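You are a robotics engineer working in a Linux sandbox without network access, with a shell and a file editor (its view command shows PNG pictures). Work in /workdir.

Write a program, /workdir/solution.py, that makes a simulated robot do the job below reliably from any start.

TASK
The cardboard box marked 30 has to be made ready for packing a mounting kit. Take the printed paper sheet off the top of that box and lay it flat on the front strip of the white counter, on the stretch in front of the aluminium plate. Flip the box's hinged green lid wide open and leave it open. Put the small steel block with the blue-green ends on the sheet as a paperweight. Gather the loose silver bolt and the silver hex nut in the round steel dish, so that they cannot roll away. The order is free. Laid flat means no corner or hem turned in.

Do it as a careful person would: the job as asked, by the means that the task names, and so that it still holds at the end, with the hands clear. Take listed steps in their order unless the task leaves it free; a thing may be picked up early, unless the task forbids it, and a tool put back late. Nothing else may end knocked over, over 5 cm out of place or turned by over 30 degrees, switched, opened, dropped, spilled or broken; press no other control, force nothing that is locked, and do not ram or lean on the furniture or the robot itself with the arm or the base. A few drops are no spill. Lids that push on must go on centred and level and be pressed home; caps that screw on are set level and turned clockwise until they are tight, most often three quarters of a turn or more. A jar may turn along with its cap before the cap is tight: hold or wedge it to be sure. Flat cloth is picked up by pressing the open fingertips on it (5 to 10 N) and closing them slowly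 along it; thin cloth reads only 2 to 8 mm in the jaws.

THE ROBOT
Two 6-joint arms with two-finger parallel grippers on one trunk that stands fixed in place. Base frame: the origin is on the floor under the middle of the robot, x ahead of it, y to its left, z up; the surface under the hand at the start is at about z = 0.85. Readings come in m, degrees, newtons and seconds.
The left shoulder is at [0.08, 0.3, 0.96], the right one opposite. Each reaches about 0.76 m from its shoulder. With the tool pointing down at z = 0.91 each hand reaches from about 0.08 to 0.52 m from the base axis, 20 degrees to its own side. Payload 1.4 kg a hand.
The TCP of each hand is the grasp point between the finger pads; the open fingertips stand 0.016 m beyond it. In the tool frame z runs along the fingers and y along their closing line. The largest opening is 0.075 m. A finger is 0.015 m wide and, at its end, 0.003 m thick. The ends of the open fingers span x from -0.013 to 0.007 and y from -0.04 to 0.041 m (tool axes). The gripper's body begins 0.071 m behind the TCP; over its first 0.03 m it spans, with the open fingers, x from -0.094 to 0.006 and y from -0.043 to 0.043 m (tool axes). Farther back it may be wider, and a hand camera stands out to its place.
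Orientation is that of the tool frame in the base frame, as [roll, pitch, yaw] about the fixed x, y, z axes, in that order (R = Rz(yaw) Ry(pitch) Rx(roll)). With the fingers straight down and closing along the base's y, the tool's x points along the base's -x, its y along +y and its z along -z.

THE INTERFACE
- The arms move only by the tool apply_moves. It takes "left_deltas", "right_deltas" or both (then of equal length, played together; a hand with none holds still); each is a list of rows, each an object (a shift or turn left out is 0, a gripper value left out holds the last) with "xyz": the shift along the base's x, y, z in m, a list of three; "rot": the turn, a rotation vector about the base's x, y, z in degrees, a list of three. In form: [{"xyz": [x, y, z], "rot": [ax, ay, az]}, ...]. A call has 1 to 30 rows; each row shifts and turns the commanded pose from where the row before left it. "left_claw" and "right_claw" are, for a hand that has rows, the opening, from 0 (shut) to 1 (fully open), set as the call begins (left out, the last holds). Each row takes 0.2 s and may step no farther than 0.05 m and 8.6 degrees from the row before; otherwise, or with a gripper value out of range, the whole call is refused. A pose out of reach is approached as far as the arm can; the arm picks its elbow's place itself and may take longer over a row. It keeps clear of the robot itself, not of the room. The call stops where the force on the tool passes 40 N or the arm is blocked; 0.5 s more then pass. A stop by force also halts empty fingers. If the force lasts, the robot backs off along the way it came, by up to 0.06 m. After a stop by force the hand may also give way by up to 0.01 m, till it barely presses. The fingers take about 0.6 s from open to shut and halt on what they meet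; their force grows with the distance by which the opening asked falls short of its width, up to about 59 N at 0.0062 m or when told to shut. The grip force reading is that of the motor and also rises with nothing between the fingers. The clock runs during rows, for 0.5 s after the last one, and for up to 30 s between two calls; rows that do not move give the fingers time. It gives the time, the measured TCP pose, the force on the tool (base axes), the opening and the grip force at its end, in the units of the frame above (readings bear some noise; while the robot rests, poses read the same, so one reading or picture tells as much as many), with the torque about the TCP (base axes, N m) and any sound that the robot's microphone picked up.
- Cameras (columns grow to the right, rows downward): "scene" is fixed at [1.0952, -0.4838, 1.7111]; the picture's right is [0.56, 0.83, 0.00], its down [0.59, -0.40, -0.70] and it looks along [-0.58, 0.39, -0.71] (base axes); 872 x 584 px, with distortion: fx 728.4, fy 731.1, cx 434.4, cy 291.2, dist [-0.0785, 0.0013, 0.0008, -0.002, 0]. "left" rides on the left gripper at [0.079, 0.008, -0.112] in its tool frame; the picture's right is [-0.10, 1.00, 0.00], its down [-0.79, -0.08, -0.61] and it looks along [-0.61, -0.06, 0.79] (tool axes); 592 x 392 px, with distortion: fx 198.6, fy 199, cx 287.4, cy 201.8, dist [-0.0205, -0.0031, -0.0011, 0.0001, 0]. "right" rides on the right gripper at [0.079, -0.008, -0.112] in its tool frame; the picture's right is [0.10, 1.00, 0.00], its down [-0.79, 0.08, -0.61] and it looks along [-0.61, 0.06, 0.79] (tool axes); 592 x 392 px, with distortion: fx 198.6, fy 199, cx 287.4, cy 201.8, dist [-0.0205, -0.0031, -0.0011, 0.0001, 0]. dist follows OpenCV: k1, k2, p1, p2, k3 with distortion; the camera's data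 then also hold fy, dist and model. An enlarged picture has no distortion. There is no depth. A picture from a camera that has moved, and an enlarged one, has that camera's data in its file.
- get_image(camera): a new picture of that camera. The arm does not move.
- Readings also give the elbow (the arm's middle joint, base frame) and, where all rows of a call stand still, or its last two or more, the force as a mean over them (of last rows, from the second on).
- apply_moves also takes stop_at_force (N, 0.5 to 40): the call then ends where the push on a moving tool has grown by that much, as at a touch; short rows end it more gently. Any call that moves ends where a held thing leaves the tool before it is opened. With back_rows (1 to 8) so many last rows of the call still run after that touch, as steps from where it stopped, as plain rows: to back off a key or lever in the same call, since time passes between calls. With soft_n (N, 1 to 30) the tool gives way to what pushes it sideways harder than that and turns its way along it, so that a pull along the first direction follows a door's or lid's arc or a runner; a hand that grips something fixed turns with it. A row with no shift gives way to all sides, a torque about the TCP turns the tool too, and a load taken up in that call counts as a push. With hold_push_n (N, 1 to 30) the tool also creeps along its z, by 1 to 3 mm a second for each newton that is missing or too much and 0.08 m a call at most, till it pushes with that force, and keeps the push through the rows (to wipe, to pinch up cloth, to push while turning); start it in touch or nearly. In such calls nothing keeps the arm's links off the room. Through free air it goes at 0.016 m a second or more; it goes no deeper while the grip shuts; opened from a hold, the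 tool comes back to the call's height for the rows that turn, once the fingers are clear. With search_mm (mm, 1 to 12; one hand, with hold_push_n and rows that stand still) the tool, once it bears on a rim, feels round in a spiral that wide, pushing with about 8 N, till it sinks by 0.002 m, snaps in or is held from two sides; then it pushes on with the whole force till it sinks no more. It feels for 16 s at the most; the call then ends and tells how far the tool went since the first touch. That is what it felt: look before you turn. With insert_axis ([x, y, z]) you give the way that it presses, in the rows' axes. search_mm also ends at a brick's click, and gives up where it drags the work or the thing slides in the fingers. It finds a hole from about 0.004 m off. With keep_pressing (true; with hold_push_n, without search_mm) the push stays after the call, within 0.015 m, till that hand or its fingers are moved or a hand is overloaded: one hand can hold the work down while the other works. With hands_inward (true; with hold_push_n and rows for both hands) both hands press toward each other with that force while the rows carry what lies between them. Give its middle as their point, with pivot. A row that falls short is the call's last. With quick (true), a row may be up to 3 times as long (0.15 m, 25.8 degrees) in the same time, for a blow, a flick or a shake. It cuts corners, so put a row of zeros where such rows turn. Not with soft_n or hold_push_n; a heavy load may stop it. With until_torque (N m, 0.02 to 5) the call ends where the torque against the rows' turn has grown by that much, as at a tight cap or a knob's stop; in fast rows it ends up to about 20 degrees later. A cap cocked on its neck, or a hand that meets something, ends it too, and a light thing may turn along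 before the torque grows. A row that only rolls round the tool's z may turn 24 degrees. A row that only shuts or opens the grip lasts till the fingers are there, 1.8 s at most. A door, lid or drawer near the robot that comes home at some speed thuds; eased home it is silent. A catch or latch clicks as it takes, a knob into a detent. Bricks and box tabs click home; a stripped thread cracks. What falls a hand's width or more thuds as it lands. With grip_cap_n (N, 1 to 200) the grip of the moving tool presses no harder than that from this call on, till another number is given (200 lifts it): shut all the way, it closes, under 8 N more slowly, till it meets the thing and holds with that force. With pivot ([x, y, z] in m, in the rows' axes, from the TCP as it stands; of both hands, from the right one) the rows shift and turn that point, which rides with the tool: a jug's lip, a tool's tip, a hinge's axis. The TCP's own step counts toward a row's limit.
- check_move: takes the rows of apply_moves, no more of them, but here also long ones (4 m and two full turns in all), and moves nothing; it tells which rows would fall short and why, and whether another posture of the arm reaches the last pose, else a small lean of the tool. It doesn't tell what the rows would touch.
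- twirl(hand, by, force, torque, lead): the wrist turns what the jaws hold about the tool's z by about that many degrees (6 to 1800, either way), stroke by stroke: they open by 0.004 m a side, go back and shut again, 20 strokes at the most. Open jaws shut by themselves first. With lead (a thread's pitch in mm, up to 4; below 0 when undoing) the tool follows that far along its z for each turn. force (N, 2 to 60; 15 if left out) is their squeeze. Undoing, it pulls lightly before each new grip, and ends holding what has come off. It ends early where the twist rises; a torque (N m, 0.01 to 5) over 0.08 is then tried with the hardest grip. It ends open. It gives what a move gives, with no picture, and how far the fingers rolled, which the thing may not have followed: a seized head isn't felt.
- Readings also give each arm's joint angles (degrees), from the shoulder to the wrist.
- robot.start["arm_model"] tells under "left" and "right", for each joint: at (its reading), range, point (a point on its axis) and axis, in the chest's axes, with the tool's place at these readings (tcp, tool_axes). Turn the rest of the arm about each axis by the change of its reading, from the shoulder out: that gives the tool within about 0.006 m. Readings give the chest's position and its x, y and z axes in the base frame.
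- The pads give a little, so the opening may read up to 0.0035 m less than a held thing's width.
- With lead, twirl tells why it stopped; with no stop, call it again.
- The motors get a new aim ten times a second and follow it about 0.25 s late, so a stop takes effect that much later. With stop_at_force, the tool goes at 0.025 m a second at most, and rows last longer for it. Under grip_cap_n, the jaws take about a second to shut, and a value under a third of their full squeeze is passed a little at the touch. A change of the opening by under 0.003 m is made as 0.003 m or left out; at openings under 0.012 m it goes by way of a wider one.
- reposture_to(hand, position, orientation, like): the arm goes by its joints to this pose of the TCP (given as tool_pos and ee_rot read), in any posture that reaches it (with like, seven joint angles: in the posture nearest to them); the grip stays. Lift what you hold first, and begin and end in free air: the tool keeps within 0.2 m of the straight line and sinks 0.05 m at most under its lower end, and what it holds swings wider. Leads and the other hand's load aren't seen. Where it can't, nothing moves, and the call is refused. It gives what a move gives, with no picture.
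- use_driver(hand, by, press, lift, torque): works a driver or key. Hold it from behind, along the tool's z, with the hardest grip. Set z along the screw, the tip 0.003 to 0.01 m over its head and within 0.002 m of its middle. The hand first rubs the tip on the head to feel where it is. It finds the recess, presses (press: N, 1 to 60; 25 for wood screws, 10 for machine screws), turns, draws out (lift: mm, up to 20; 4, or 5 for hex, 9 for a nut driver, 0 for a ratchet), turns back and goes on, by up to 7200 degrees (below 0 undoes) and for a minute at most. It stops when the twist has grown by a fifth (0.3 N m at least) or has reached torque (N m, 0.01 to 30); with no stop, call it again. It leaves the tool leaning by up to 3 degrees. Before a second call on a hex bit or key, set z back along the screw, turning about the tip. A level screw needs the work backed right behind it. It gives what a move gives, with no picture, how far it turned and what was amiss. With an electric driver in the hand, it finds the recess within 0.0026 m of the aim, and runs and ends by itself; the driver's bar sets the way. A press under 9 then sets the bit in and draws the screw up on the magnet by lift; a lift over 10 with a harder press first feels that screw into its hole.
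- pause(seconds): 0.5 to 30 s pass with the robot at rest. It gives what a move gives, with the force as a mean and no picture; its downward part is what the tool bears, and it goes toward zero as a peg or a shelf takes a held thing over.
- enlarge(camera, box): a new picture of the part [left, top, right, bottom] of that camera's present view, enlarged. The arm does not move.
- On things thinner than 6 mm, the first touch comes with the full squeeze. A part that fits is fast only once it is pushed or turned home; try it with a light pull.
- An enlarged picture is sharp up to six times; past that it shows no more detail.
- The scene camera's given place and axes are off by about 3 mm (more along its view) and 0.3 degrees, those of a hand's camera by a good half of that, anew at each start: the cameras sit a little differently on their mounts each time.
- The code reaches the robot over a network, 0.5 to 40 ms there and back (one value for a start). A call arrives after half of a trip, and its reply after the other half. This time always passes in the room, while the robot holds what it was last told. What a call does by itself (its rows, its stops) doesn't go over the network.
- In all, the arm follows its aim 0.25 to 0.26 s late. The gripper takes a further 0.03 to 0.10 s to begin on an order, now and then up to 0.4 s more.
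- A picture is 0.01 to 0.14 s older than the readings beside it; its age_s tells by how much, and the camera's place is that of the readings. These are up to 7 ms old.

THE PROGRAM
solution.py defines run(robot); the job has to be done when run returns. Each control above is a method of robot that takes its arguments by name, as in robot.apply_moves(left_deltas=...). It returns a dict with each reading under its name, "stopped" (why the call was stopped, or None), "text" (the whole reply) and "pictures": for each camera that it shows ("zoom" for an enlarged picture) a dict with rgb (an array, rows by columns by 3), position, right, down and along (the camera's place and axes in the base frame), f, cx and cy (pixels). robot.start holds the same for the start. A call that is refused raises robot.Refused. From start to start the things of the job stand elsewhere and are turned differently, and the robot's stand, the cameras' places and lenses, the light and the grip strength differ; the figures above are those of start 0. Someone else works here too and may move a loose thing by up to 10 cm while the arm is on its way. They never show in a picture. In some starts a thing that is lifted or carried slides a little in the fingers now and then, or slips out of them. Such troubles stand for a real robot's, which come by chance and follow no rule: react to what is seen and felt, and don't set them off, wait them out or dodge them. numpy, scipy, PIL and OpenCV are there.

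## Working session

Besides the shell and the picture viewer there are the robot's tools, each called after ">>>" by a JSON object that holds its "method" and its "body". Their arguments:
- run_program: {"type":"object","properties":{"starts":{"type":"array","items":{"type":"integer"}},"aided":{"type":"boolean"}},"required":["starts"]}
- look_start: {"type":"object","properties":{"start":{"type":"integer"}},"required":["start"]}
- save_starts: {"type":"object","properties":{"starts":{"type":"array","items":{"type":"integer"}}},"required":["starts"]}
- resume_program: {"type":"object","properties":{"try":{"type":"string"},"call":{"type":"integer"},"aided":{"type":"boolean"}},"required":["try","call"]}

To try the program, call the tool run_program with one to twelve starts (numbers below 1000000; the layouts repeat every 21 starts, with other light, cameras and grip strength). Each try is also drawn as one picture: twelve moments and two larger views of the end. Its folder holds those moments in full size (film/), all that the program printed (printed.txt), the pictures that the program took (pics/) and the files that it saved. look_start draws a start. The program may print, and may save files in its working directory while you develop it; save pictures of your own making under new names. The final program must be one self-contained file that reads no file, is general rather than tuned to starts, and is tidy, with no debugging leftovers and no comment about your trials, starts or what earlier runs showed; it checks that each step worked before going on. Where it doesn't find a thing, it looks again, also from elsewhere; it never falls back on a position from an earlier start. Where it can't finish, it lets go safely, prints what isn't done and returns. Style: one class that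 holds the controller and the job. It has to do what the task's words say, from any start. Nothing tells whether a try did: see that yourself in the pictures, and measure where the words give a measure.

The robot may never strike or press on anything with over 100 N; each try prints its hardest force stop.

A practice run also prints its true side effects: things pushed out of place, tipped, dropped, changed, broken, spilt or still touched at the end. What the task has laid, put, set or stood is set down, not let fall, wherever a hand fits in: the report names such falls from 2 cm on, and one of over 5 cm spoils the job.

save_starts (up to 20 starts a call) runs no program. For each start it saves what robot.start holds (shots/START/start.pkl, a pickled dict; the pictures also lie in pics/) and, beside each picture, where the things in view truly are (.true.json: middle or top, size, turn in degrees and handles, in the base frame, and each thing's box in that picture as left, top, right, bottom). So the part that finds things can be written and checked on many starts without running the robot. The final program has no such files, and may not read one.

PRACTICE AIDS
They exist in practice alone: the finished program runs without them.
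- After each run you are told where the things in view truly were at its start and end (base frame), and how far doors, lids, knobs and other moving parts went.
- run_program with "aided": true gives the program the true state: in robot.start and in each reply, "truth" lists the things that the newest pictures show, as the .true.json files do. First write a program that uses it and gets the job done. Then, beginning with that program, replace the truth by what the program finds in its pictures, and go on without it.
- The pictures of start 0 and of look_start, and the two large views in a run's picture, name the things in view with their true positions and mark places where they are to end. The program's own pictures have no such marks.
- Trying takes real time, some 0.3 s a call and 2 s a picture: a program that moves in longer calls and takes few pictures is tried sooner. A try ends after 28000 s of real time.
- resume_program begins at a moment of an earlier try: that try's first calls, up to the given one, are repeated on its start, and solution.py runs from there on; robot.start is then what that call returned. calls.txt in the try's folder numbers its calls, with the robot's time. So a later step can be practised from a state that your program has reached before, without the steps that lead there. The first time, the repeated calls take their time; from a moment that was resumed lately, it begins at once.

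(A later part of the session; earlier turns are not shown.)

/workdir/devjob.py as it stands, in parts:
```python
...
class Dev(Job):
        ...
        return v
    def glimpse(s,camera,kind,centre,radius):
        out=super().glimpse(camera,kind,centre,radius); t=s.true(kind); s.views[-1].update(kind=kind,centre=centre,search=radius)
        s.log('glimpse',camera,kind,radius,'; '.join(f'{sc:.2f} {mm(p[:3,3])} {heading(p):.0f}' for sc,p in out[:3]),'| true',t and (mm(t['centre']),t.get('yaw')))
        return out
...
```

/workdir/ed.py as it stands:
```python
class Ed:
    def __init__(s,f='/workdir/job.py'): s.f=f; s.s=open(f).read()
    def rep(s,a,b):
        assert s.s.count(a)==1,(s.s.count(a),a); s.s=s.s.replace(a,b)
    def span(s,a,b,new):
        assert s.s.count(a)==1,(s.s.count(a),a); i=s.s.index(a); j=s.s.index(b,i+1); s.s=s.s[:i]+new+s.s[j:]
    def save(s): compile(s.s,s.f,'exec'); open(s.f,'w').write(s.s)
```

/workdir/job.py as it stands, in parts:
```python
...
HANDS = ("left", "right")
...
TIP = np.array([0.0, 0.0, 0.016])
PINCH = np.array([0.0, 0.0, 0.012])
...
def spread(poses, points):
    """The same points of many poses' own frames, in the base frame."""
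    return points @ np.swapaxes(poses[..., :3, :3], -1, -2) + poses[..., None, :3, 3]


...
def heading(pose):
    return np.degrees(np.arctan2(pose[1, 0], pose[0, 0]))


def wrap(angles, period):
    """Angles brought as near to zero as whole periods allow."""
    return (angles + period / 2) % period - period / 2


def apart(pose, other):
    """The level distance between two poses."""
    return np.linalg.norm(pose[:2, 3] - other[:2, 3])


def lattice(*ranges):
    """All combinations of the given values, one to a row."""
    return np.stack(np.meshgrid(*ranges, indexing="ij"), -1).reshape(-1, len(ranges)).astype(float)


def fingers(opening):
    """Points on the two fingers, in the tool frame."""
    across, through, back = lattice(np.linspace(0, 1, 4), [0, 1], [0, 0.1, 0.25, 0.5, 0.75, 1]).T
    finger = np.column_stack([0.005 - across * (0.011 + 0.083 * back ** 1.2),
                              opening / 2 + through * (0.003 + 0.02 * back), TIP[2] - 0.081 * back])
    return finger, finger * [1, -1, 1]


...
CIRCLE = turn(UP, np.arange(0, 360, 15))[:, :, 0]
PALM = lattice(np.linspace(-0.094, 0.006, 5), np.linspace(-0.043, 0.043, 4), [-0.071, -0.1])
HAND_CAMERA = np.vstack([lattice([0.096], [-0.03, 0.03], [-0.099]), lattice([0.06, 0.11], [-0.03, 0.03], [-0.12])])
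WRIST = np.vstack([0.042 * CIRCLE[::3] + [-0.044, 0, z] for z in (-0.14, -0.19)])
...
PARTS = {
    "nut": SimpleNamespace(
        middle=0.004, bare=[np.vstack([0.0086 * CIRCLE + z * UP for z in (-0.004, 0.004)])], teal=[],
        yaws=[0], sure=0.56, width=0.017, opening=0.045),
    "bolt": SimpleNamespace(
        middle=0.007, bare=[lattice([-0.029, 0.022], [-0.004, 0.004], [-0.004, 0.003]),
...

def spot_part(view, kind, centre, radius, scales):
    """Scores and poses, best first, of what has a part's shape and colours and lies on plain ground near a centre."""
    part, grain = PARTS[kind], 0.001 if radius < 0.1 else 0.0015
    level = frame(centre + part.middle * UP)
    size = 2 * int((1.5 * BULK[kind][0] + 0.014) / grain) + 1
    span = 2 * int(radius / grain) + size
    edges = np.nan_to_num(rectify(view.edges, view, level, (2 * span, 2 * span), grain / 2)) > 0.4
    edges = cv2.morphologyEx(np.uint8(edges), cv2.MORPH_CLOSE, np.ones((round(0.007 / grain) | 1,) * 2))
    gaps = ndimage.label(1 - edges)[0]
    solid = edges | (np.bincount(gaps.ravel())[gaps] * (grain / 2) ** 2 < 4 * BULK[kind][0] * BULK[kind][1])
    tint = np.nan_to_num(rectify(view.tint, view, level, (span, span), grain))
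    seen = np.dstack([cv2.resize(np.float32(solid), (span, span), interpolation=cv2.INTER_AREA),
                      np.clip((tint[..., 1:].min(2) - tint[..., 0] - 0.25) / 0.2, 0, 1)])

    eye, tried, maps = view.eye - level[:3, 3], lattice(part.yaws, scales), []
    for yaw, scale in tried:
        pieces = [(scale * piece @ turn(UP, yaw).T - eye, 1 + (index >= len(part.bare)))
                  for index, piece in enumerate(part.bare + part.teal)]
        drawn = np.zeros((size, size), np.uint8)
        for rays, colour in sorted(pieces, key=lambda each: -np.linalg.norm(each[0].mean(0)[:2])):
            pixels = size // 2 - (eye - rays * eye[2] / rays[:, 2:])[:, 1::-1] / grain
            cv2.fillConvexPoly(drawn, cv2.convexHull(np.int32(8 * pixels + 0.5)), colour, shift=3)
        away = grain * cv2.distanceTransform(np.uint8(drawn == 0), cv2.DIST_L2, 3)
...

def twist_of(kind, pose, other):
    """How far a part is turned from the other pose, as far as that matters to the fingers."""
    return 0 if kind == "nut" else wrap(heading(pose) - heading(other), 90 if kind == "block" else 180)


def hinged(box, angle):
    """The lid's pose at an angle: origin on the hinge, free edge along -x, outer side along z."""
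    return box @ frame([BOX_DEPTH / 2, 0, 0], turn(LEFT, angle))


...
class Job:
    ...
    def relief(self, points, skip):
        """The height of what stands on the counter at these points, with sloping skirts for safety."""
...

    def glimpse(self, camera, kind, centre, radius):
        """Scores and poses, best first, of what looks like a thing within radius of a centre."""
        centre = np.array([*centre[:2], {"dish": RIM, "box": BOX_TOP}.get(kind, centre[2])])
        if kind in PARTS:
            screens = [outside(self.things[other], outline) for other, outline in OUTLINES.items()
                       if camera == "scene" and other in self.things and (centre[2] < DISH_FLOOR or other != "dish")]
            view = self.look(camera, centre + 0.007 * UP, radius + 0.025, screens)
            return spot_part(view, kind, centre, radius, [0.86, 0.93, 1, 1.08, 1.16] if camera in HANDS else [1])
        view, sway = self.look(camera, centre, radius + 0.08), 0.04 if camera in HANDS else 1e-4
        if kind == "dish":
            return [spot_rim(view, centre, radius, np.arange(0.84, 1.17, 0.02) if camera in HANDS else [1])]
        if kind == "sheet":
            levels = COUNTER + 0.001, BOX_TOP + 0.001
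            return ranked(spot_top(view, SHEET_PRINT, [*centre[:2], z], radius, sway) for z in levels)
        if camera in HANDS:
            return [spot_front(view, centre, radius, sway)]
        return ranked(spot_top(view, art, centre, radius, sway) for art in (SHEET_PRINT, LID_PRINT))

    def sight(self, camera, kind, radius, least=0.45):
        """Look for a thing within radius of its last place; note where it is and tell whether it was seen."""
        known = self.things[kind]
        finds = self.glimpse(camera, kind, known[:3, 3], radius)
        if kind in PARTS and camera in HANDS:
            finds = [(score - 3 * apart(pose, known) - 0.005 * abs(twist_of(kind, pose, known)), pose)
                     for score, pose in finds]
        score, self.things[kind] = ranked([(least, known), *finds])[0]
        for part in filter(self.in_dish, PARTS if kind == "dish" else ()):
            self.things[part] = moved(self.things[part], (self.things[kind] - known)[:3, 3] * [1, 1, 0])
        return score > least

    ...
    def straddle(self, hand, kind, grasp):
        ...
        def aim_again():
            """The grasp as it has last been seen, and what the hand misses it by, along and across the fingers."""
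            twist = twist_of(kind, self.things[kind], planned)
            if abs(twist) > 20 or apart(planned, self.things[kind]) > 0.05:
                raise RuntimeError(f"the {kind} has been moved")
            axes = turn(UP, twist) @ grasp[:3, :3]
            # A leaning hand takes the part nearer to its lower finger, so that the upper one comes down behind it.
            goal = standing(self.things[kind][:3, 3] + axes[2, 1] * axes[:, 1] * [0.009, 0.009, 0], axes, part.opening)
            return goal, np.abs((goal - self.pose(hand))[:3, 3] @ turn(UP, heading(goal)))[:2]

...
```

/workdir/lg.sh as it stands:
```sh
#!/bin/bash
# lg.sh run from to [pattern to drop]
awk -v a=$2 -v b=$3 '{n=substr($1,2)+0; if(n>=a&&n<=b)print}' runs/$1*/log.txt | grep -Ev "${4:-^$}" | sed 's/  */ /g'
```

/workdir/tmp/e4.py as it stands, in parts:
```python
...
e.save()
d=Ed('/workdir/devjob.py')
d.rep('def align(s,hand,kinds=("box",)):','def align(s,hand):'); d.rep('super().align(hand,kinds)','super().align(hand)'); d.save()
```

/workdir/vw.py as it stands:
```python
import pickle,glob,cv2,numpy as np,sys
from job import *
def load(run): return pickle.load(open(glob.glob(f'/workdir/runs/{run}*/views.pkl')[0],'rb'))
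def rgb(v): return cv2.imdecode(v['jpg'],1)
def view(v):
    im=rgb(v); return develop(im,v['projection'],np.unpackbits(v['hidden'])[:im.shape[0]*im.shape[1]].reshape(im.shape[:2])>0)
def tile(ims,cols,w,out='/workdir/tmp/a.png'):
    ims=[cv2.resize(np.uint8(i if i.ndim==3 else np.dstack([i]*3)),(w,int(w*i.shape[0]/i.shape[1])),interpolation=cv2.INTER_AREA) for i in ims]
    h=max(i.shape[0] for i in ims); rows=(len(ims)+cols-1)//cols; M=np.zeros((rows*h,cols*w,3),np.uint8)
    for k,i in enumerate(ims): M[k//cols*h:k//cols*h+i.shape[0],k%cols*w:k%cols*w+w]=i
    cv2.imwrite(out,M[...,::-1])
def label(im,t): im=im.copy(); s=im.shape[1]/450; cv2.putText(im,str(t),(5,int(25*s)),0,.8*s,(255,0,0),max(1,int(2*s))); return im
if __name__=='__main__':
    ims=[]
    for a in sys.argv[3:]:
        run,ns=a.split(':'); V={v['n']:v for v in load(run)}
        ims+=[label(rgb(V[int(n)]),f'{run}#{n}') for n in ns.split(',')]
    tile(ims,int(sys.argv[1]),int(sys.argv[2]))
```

```bash
cd /workdir && cat > t_edge.py <<'EOF'
import sys,job,glob,pickle,types
from vw import *
from multiprocessing import Pool
C=[]
for f in sorted(glob.glob('runs/03*/views.pkl')):
    run=f.split('/')[1]
    for v in pickle.load(open(f,'rb')):
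        k=v.get('kind')
        if k in ('bolt','nut') and v['truth'][k] and v['search']<.1 and np.hypot(*(np.array(v['truth'][k]['centre'][:2])-v['centre'][:2]))<.028:
            v['id']=f"{run[:3]}s{run.split('start')[1]}#{v['n']}"; C.append(v)
real=cv2.Canny
def one(a):
    i,(lo,hi)=a; v=C[i]; k=v['kind']
    cv2.Canny=lambda dx,dy,l,h,**kw: real(dx,dy,l*lo,l*hi,**kw)
    out=spot_part(view(v),k,np.array(v['centre']),v['search'],[0.86,0.93,1,1.08,1.16] if v['camera']!='scene' else [1]); t=v['truth'][k]
    good=[s for s,p in out if np.hypot(*(p[:2,3]-t['centre'][:2]))<.024 and (k=='nut' or abs(wrap(heading(p)-t['yaw'],180))<15)]
    return max(good,default=0),max([s for s,p in out if s not in good],default=0)
if __name__=='__main__':
    cv2.setNumThreads(1); P=Pool(2)
    for var in ((1,2),(.7,2),(.5,2),(.7,1.5)):
        R=np.array(P.map(one,[(i,var) for i in range(len(C))])); print(var)
        for k in ('bolt','nut'):
            for name,sel in (('scene',lambda v:v['camera']=='scene'),('hand',lambda v:v['camera']!='scene' and v['centre'][2]<.86),('dish',lambda v:v['centre'][2]>.86)):
                I=[i for i,v in enumerate(C) if v['kind']==k and sel(v)]; r=R[I]
                print('  ',k,name,len(I),np.percentile(r[:,0],[0,10,25,50]).round(2),'false',np.percentile(r[:,1],[50,90,100]).round(2),[(C[I[j]]['id'],round(float(r[j,0]),2)) for j in np.argsort(r[:,0])[:3]])
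EOF
OMP_NUM_THREADS=1 python3 t_edge.py
```

```text
(1, 2)
   bolt scene 24 [0.68 0.79 0.83 0.88] false [0. 0. 0.] [('031s10#14', 0.68), ('039s49#16', 0.7), ('039s52#14', 0.78)]
   bolt hand 51 [0.   0.55 0.7  0.84] false [0.   0.57 0.61] [('039s46#255', 0.0), ('039s46#37', 0.0), ('035s25#37', 0.47)]
   bolt dish 18 [0.52 0.59 0.65 0.78] false [0.27 0.4  0.46] [('039s50#44', 0.52), ('031s10#46', 0.55), ('039s52#46', 0.61)]
   nut scene 40 [0.   0.76 0.92 0.95] false [0. 0. 0.] [('039s42#115', 0.0), ('039s42#76', 0.0), ('039s42#96', 0.0)]
   nut hand 64 [0.   0.72 0.81 0.9 ] false [0.   0.   0.86] [('035s28#61', 0.0), ('039s46#71', 0.0), ('039s46#61', 0.0)]
   nut dish 19 [0.54 0.67 0.74 0.83] false [0.61 0.74 0.75] [('035s36#87', 0.54), ('039s45#119', 0.65), ('035s25#94', 0.67)]
(0.7, 2)
   bolt scene 24 [0.67 0.84 0.85 0.88] false [0. 0. 0.] [('031s10#14', 0.67), ('031s8#27', 0.81), ('039s47#16', 0.84)]
   bolt hand 51 [0.   0.55 0.72 0.85] false [0.   0.57 0.61] [('039s46#255', 0.0), ('039s46#37', 0.0), ('035s25#37', 0.48)]
   bolt dish 18 [0.51 0.58 0.64 0.77] false [0.27 0.42 0.46] [('039s50#44', 0.51), ('031s10#46', 0.51), ('039s52#46', 0.61)]
   nut scene 40 [0.   0.76 0.92 0.94] false [0. 0. 0.] [('039s42#115', 0.0), ('039s42#76', 0.0), ('039s42#96', 0.0)]
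   nut hand 64 [0.   0.74 0.83 0.92] false [0.   0.   0.95] [('035s28#61', 0.0), ('039s49#61', 0.0), ('039s46#61', 0.0)]
   nut dish 19 [0.54 0.65 0.68 0.84] false [0.59 0.72 0.75] [('035s36#87', 0.54), ('039s45#119', 0.62), ('031s12#154', 0.65)]
(0.5, 2)
   bolt scene 24 [0.66 0.82 0.85 0.88] false [0. 0. 0.] [('031s10#14', 0.66), ('035s24#16', 0.81), ('031s8#27', 0.82)]
   bolt hand 51 [0.   0.55 0.77 0.85] false [0.   0.56 0.79] [('039s46#37', 0.0), ('035s25#37', 0.49), ('039s46#45', 0.51)]
   bolt dish 18 [0.5  0.59 0.64 0.75] false [0.27 0.43 0.46] [('039s50#44', 0.5), ('031s10#46', 0.51), ('035s28#49', 0.62)]
   nut scene 40 [0.   0.76 0.91 0.94] false [0. 0. 0.] [('039s42#115', 0.0), ('039s42#76', 0.0), ('039s42#96', 0.0)]
   nut hand 64 [0.   0.83 0.91 0.94] false [0.   0.   0.94] [('035s28#61', 0.0), ('039s49#61', 0.0), ('039s46#61', 0.0)]
   nut dish 19 [0.41 0.6  0.68 0.84] false [0.59 0.74 0.77] [('039s45#119', 0.41), ('035s36#87', 0.54), ('031s12#154', 0.61)]
(0.7, 1.5)
   bolt scene 24 [0.61 0.8  0.86 0.88] false [0. 0. 0.] [('031s10#14', 0.61), ('035s24#16', 0.77), ('039s52#14', 0.8)]
   bolt hand 51 [0.   0.56 0.73 0.84] false [0.   0.56 0.6 ] [('039s46#255', 0.0), ('039s46#37', 0.0), ('035s25#37', 0.46)]
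   bolt dish 18 [0.   0.51 0.66 0.72] false [0.33 0.44 0.66] [('035s28#49', 0.0), ('039s50#44', 0.48), ('031s10#46', 0.52)]
   nut scene 40 [0.   0.87 0.91 0.93] false [0. 0. 0.] [('039s42#115', 0.0), ('039s42#76', 0.0), ('039s42#96', 0.0)]
   nut hand 64 [0.   0.74 0.86 0.93] false [0.   0.18 0.95] [('035s28#61', 0.0), ('039s49#61', 0.0), ('039s46#61', 0.0)]
   nut dish 19 [0.49 0.61 0.68 0.74] false [0.55 0.73 0.76] [('039s45#119', 0.49), ('035s36#87', 0.51), ('035s25#94', 0.63)]
```

```bash
cd /workdir && cat > tmp/e6.py <<'EOF'
from ed import Ed
e=Ed()
e.span('def twist_of(','def hinged','')
e.rep('''def spot_part(view, kind, centre, radius, scales):
    """Scores and poses, best first, of what has a part's shape and colours and lies on plain ground near a centre."""
    part, grain = PARTS[kind], 0.001 if radius < 0.1 else 0.0015
''','''def twist_of(kind, angle):
    """How much of an angle by which a part is turned matters to the fingers."""
    return 0 if kind == "nut" else wrap(angle, 90 if kind == "block" else 180)


def spot_part(view, kind, centre, radius, scales, expected=None):
    """Scores and poses, best first, of what has a part's shape and colours and lies on plain ground near a centre.

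    With an expected heading, only finds that are turned much like that count.
    """
    part, grain = PARTS[kind], 0.001 if radius < 0.1 else 0.0015
    yaws = [yaw for yaw in part.yaws if expected is None or abs(twist_of(kind, yaw - expected)) < 28]
''')
e.rep("lattice(part.yaws, scales)","lattice(yaws, scales)")
e.rep("def glimpse(self, camera, kind, centre, radius):","def glimpse(self, camera, kind, centre, radius, expected=None):")
e.rep('''            return spot_part(view, kind, centre, radius, [0.86, 0.93, 1, 1.08, 1.16] if camera in HANDS else [1])
''','''            scales = [0.86, 0.93, 1, 1.08, 1.16] if camera in HANDS else [1]
            return spot_part(view, kind, centre, radius, scales, expected)
''')
e.span('''        finds = self.glimpse(camera, kind, known[:3, 3], radius)
''','''        score, self.things[kind] = ranked''','''        if kind in PARTS and camera in HANDS:
            finds = [(score - 3 * apart(pose, known), pose)
                     for score, pose in self.glimpse(camera, kind, known[:3, 3], radius, heading(known))]
        else:
            finds = self.glimpse(camera, kind, known[:3, 3], radius)
''')
e.rep("twist = twist_of(kind, self.things[kind], planned)","twist = twist_of(kind, heading(self.things[kind]) - heading(planned))")
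e.save()
d=Ed('/workdir/devjob.py')
d.rep('def glimpse(s,camera,kind,centre,radius):','def glimpse(s,camera,kind,centre,radius,expected=None):'); d.rep('super().glimpse(camera,kind,centre,radius)','super().glimpse(camera,kind,centre,radius,expected)'); d.save()
EOF
PYTHONPATH=. python3 tmp/e6.py; python3 - <<'EOF'
from vw import *
V={v['n']:v for v in load('039_start46')}
for n in (19,27,35,37,45,245,255):
    v=V[n]; k=v['things']['bolt']
    print(n,[(round(float(s-3*apart(p,k)),2),(p[:2,3]*1000).round(),round(heading(p))) for s,p in spot_part(view(v),'bolt',np.array(v['centre']),v['search'],[0.86,0.93,1,1.08,1.16],heading(k))])
EOF
./lg.sh 039_start46 54 75 'scene' | cut -c1-150
```

```text
19 [(0.49, array([572., -69.]), -160)]
27 [(0.48, array([571., -70.]), -155)]
35 [(0.49, array([570., -70.]), -155)]
37 [(0.44, array([585., -69.]), -165)]
45 [(0.45, array([571., -70.]), -155)]
245 [(0.47, array([571., -70.]), -155)]
255 [(0.47, array([588., -67.]), -165)]
#56 grasp nut right [439 112 866] tilt 35 lean 0 yaw -120 cost 46
#57 travel r aim [439 112 936] at 436.9 110.4 937.5 rot [-1.2 0.4 -0.4] op 45.0 F [-4 -3 -1]
#58 straddle r aim [439 112 894] at 437.6 111.9 901.6 rot [-0.5 -0.3 -0.3] op 45.0 F [2 2 1]
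#59 glimpse right nut 0.04 0.76 [437 93 850] 0 | true ('[437 114 854]', -60.0)
#60 straddle r aim [433 87 894] at 429.6 87.8 887.7 rot [-1.4 0.5 -0.2] op 45.0 F [9 9 2]
#61 glimpse right nut 0.04 0.68 [436 87 850] 0 | true ('[437 114 854]', -60.0)
#62 straddle r aim [432 81 874] at 429.6 81.3 876.7 rot [-0.9 0.1 -0.4] op 45.0 F [2 3 1]
#63 touch r aim [432 81 870] at 429.7 81.2 874.0 rot [-0.8 0.1 -0.4] op 45.0 F [-1 0 2]
#64 touch r aim [432 81 866] at 430.3 81.7 872.4 rot [-0.5 -0.2 -0.4] op 45.0 F [1 2 2]
#65 touch r aim [432 81 862] at 430.4 81.9 869.0 rot [-0.5 -0.2 -0.4] op 45.0 F [0 0 1]
#66 touch r aim [432 81 858] at 431.0 82.3 864.9 rot [-0.5 -0.2 -0.4] op 45.0 F [0 1 1]
#67 touch r aim [432 81 854] at 430.1 81.8 861.0 rot [-0.6 -0.2 -0.4] op 45.0 F [1 1 2]
#68 touch r aim [432 81 850] at 430.7 82.4 858.1 rot [-0.4 -0.3 -0.4] op 45.0 F [-2 -1 2]
#69 touch r aim [432 81 846] at 430.8 82.4 858.0 rot [-0.4 -0.3 -0.4] op 45.0 F [ 0 -1 4]
#70 touch r aim [432 81 842] at 430.6 82.7 857.6 rot [ 0.1 0. -0.2] op 45.0 F [1 0 7]
#71 glimpse right nut 0.03 | true ('[437 114 854]', -60.0)
#72 pick r aim [432 81 847] at 428.2 84.8 865.4 rot [0.9 0.5 0.1] op 27.2 F [0 2 7]
#73 grip r aim [432 81 847] at 427.6 87.1 864.9 rot [1.3 0.5 0.8] op 0.0 F [-2 0 5]
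#74 pick r aim [432 81 887] at 426.2 81.1 875.1 rot [-1.1 1.6 0.4] op 0.0 F [ 4 4 -2]
#74 Starting a step afresh: the nut is not between the fingers.
#75 grip r aim [432 81 887] at 427.1 79.8 875.9 rot [-1.4 1.3 0.2] op 15.0 F [ 1 1 -2]
```

```bash
cd /workdir && python3 - <<'EOF'
from vw import *
V={v['n']:v for v in load('039_start46')}
ims=[]
for n in (59,61,71):
    v=V[n]; w=view(v); im=rgb(v); im[np.isnan(w.grey)]//=2
    print(n,w.eye.round(3),[(round(float(s),2),(p[:2,3]*1000).round()) for s,p in spot_part(w,'nut',np.array(v['centre']),.05,[0.72,.8,0.86,0.93,1,1.08,1.16])])
    ims+=[label(im,n)]
tile(ims,3,430)
EOF
```

```text
59 [ 0.379 -0.003  0.949] [(0.76, array([437.,  93.]))]
61 [ 0.372 -0.026  0.938] [(0.68, array([436.,  87.]))]
71 [ 0.372 -0.033  0.913] [(0.29, array([443., 107.]))]
```

View /workdir/tmp/a.png

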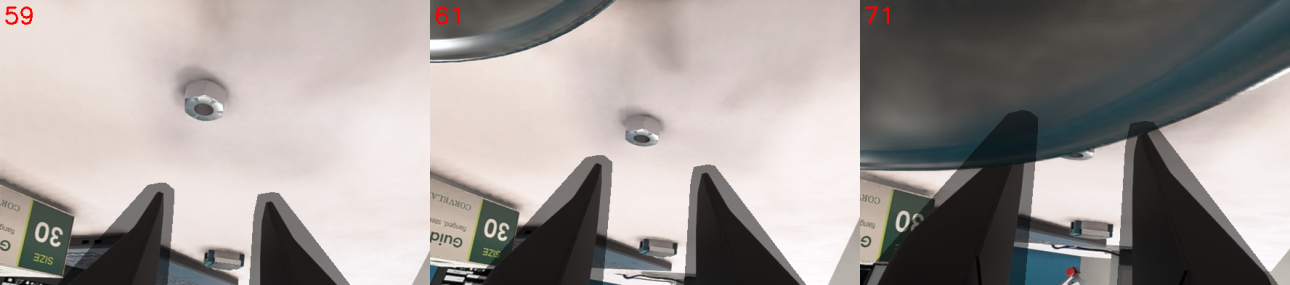

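```bash
cd /workdir && cat > tmp/e7.py <<'EOF'
from ed import Ed
e=Ed()
e.rep('''WRIST = np.vstack([0.042 * CIRCLE[::3] + [-0.044, 0, z] for z in (-0.14, -0.19)])
''','''WRIST = np.vstack([0.042 * CIRCLE[::3] + [-0.044, 0, z] for z in (-0.14, -0.19)])
LINE_OF_SIGHT = np.linspace([0.079, 0, -0.112], PINCH, 10)
''')
e.span('''        """How far the hand clears everything but''','''        ground = self.relief(points, skip)''','''        """How far the hand, its camera's sight and its load, of that radius, clear everything; fingers may rest."""
        body = np.vstack([PALM, HAND_CAMERA, WRIST, *fingers(opening)])
        reach = (poses @ [*TIP, 1])[..., None, :3] + load * CIRCLE if load else spread(poses, LINE_OF_SIGHT)
        points = np.concatenate([spread(poses, body), reach], -2)
''')
e.save()
EOF
PYTHONPATH=. python3 tmp/e7.py; sed -i 's/^        """How far the hand, its camera.s sight and its load.*/        """How far the hand and its load, of that radius, or else its line of sight, clear all but the bare counter."""/' job.py; python3 t_plan.py | cut -c1-150; awk 'length>120' job.py
```

```text
0 box[645 45] dish[351 -146] | bolt[519 -233] r tilt15 lean0 room68 c17 off3 | nut[505 27] l tilt25 lean0 room66 c47 off29 | lay l 2 [-220 -10] yaw10 
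3 box[645 45] dish[355 -207] | bolt[519 -194] r tilt10 lean-10 room82 c16 off2 | nut[530 34] r tilt35 lean0 room42 c58 off23 | lay l 1 [-220 -30] yaw1
4 box[695 145] dish[411 -57] | bolt[576 -60] r tilt35 lean0 room14 c43 off7 | nut[434 109] r tilt30 lean0 room32 c62 off22 | lay l 1 [-220 -20] yaw10 
5 box[695 195] dish[409 -150] | bolt[545 -59] r tilt30 lean0 room32 c39 off6 | nut[413 97] r tilt25 lean0 room66 c50 off22 | lay l 1 [-220 -30] yaw10 
6 box[645 45] dish[337 -105] | bolt[511 -278] r tilt10 lean0 room81 c11 off2 | nut[535 -147] r tilt20 lean0 room35 c41 off26 | lay l 16 [-200 10] yaw-
7 box[645 45] dish[352 -192] | bolt[504 -150] r tilt15 lean0 room46 c15 off3 | nut[527 -83] r tilt20 lean0 room47 c47 off26 | lay l 1 [-220 -30] yaw10
8 box[695 -105] dish[420 -460] | bolt[580 -436] r tilt30 lean0 room24 c40 off6 | nut[493 -177] r tilt5 lean0 room87 c25 off25 | lay r 1 [-220 -30] yaw
9 box[695 -105] dish[463 -477] | bolt[471 -293] r tilt10 lean0 room86 c13 off2 | nut[511 -232] r tilt10 lean0 room86 c24 off14 | lay r 1 [-220 -30] ya
10 box[695 145] dish[407 -50] | bolt[584 -54] r tilt31 lean30 room39 c50 off6 | nut[493 127] l tilt20 lean0 room77 c41 off24 | lay l 2 [-220 -10] yaw1
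11 box[695 145] dish[445 -226] | bolt[500 -63] r tilt10 lean10 room34 c17 off2 | nut[428 31] r tilt20 lean0 room77 c36 off12 | lay l 1 [-220 -30] yaw1
12 box[695 95] dish[419 -280] | bolt[441 -115] r tilt5 lean0 room65 c6 off1 | nut[500 58] r tilt35 lean0 room42 c64 off23 | lay l 1 [-220 -30] yaw10 p
14 box[645 45] dish[467 -303] | bolt[481 -163] r tilt5 lean0 room53 c8 off1 | nut[448 -91] r tilt5 lean0 room87 c23 off25 | lay l 1 [-220 -30] yaw10 p
15 box[645 45] dish[383 -310] | bolt[421 -118] r tilt0 lean0 room87 c0 off0 | nut[489 7] r tilt25 lean0 room66 c49 off25 | lay l 1 [-220 -30] yaw10 p6
16 box[695 95] dish[458 -279] | bolt[567 -20] r tilt30 lean30 room65 c50 off10 | nut[458 53] r tilt25 lean0 room66 c72 off19 | lay l 1 [-220 -30] yaw1
18 box[695 95] dish[425 -202] | bolt[571 -225] r tilt25 lean0 room33 c25 off5 | nut[506 -37] r tilt25 lean0 room63 c49 off23 | lay l 1 [-220 -30] yaw1
19 box[645 45] dish[453 -151] | bolt[491 -274] r tilt5 lean0 room75 c7 off1 | nut[447 -33] r tilt10 lean0 room23 c31 off14 | lay l 1 [-220 -20] yaw10 
```

>>> {"method": "save_starts", "body": {"starts": [100,101,102,103,105,108,109,110,111,112,113,114,115,116,117,119,120,121,122,123]}}

```text
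shots/100: start.pkl, pics/000_scene.true.json, pics/000_right.true.json, pics/000_left.true.json
shots/101: start.pkl, pics/000_scene.true.json, pics/000_right.true.json, pics/000_left.true.json
shots/102: start.pkl, pics/000_scene.true.json, pics/000_right.true.json, pics/000_left.true.json
shots/103: start.pkl, pics/000_scene.true.json, pics/000_right.true.json, pics/000_left.true.json
shots/105: start.pkl, pics/000_scene.true.json, pics/000_right.true.json, pics/000_left.true.json
shots/108: start.pkl, pics/000_scene.true.json, pics/000_right.true.json, pics/000_left.true.json
shots/109: start.pkl, pics/000_scene.true.json, pics/000_right.true.json, pics/000_left.true.json
shots/110: start.pkl, pics/000_scene.true.json, pics/000_right.true.json, pics/000_left.true.json
shots/111: start.pkl, pics/000_scene.true.json, pics/000_right.true.json, pics/000_left.true.json
shots/112: start.pkl, pics/000_scene.true.json, pics/000_right.true.json, pics/000_left.true.json
shots/113: start.pkl, pics/000_scene.true.json, pics/000_right.true.json, pics/000_left.true.json
shots/114: start.pkl, pics/000_scene.true.json, pics/000_right.true.json, pics/000_left.true.json
shots/115: start.pkl, pics/000_scene.true.json, pics/000_right.true.json, pics/000_left.true.json
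shots/116: start.pkl, pics/000_scene.true.json, pics/000_right.true.json, pics/000_left.true.json
shots/117: start.pkl, pics/000_scene.true.json, pics/000_right.true.json, pics/000_left.true.json
shots/119: start.pkl, pics/000_scene.true.json, pics/000_right.true.json, pics/000_left.true.json
shots/120: start.pkl, pics/000_scene.true.json, pics/000_right.true.json, pics/000_left.true.json
shots/121: start.pkl, pics/000_scene.true.json, pics/000_right.true.json, pics/000_left.true.json
start 122: the simulator could not run this start; take another
shots/123: start.pkl, pics/000_scene.true.json, pics/000_right.true.json, pics/000_left.true.json
```

```bash
cd /workdir && cat > cams.py <<'EOF'
import pickle,glob,sys,numpy as np,json
from vw import *
ims=[]
for n in map(int,sys.argv[1:]):
    try: st=pickle.load(open(f'shots/{n}/start.pkl','rb'))
    except FileNotFoundError: continue
    p=st['pictures']['scene']; print(n,n%21,np.round(p['position'],2),round(p['f']),end=' | ')
    ims.append(label(p['rgb'],n))
tile(ims,5,300)
EOF
python3 cams.py $(seq 100 123)
```

```text
100 16 [ 0.91 -0.6   1.75] 616 | 101 17 [ 0.09 -0.02  2.06] 682 | 102 18 [ 0.09 -0.43  1.88] 675 | 103 19 [ 1.12 -0.57  1.6 ] 720 | 105 0 [ 1.02 -0.61  1.66] 680 | 108 3 [1.   0.47 1.89] 728 | 109 4 [1.05 0.68 1.81] 728 | 110 5 [ 1.12 -0.04  1.88] 728 | 111 6 [ 1.12 -0.59  1.58] 717 | 112 7 [1.03 0.5  1.85] 728 | 113 8 [1.09 0.57 1.66] 728 | 114 9 [ 1.18 -0.09  1.88] 708 | 115 10 [1.02 0.82 1.73] 728 | 116 11 [0.76 0.44 2.06] 728 | 117 12 [ 1.03 -0.35  1.86] 728 | 119 14 [0.98 0.51 1.88] 728 | 120 15 [0.99 0.47 1.89] 728 | 121 16 [ 0.67 -0.6   1.83] 619 | 123 18 [ 0.95 -0.67  1.62] 632 | 
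```

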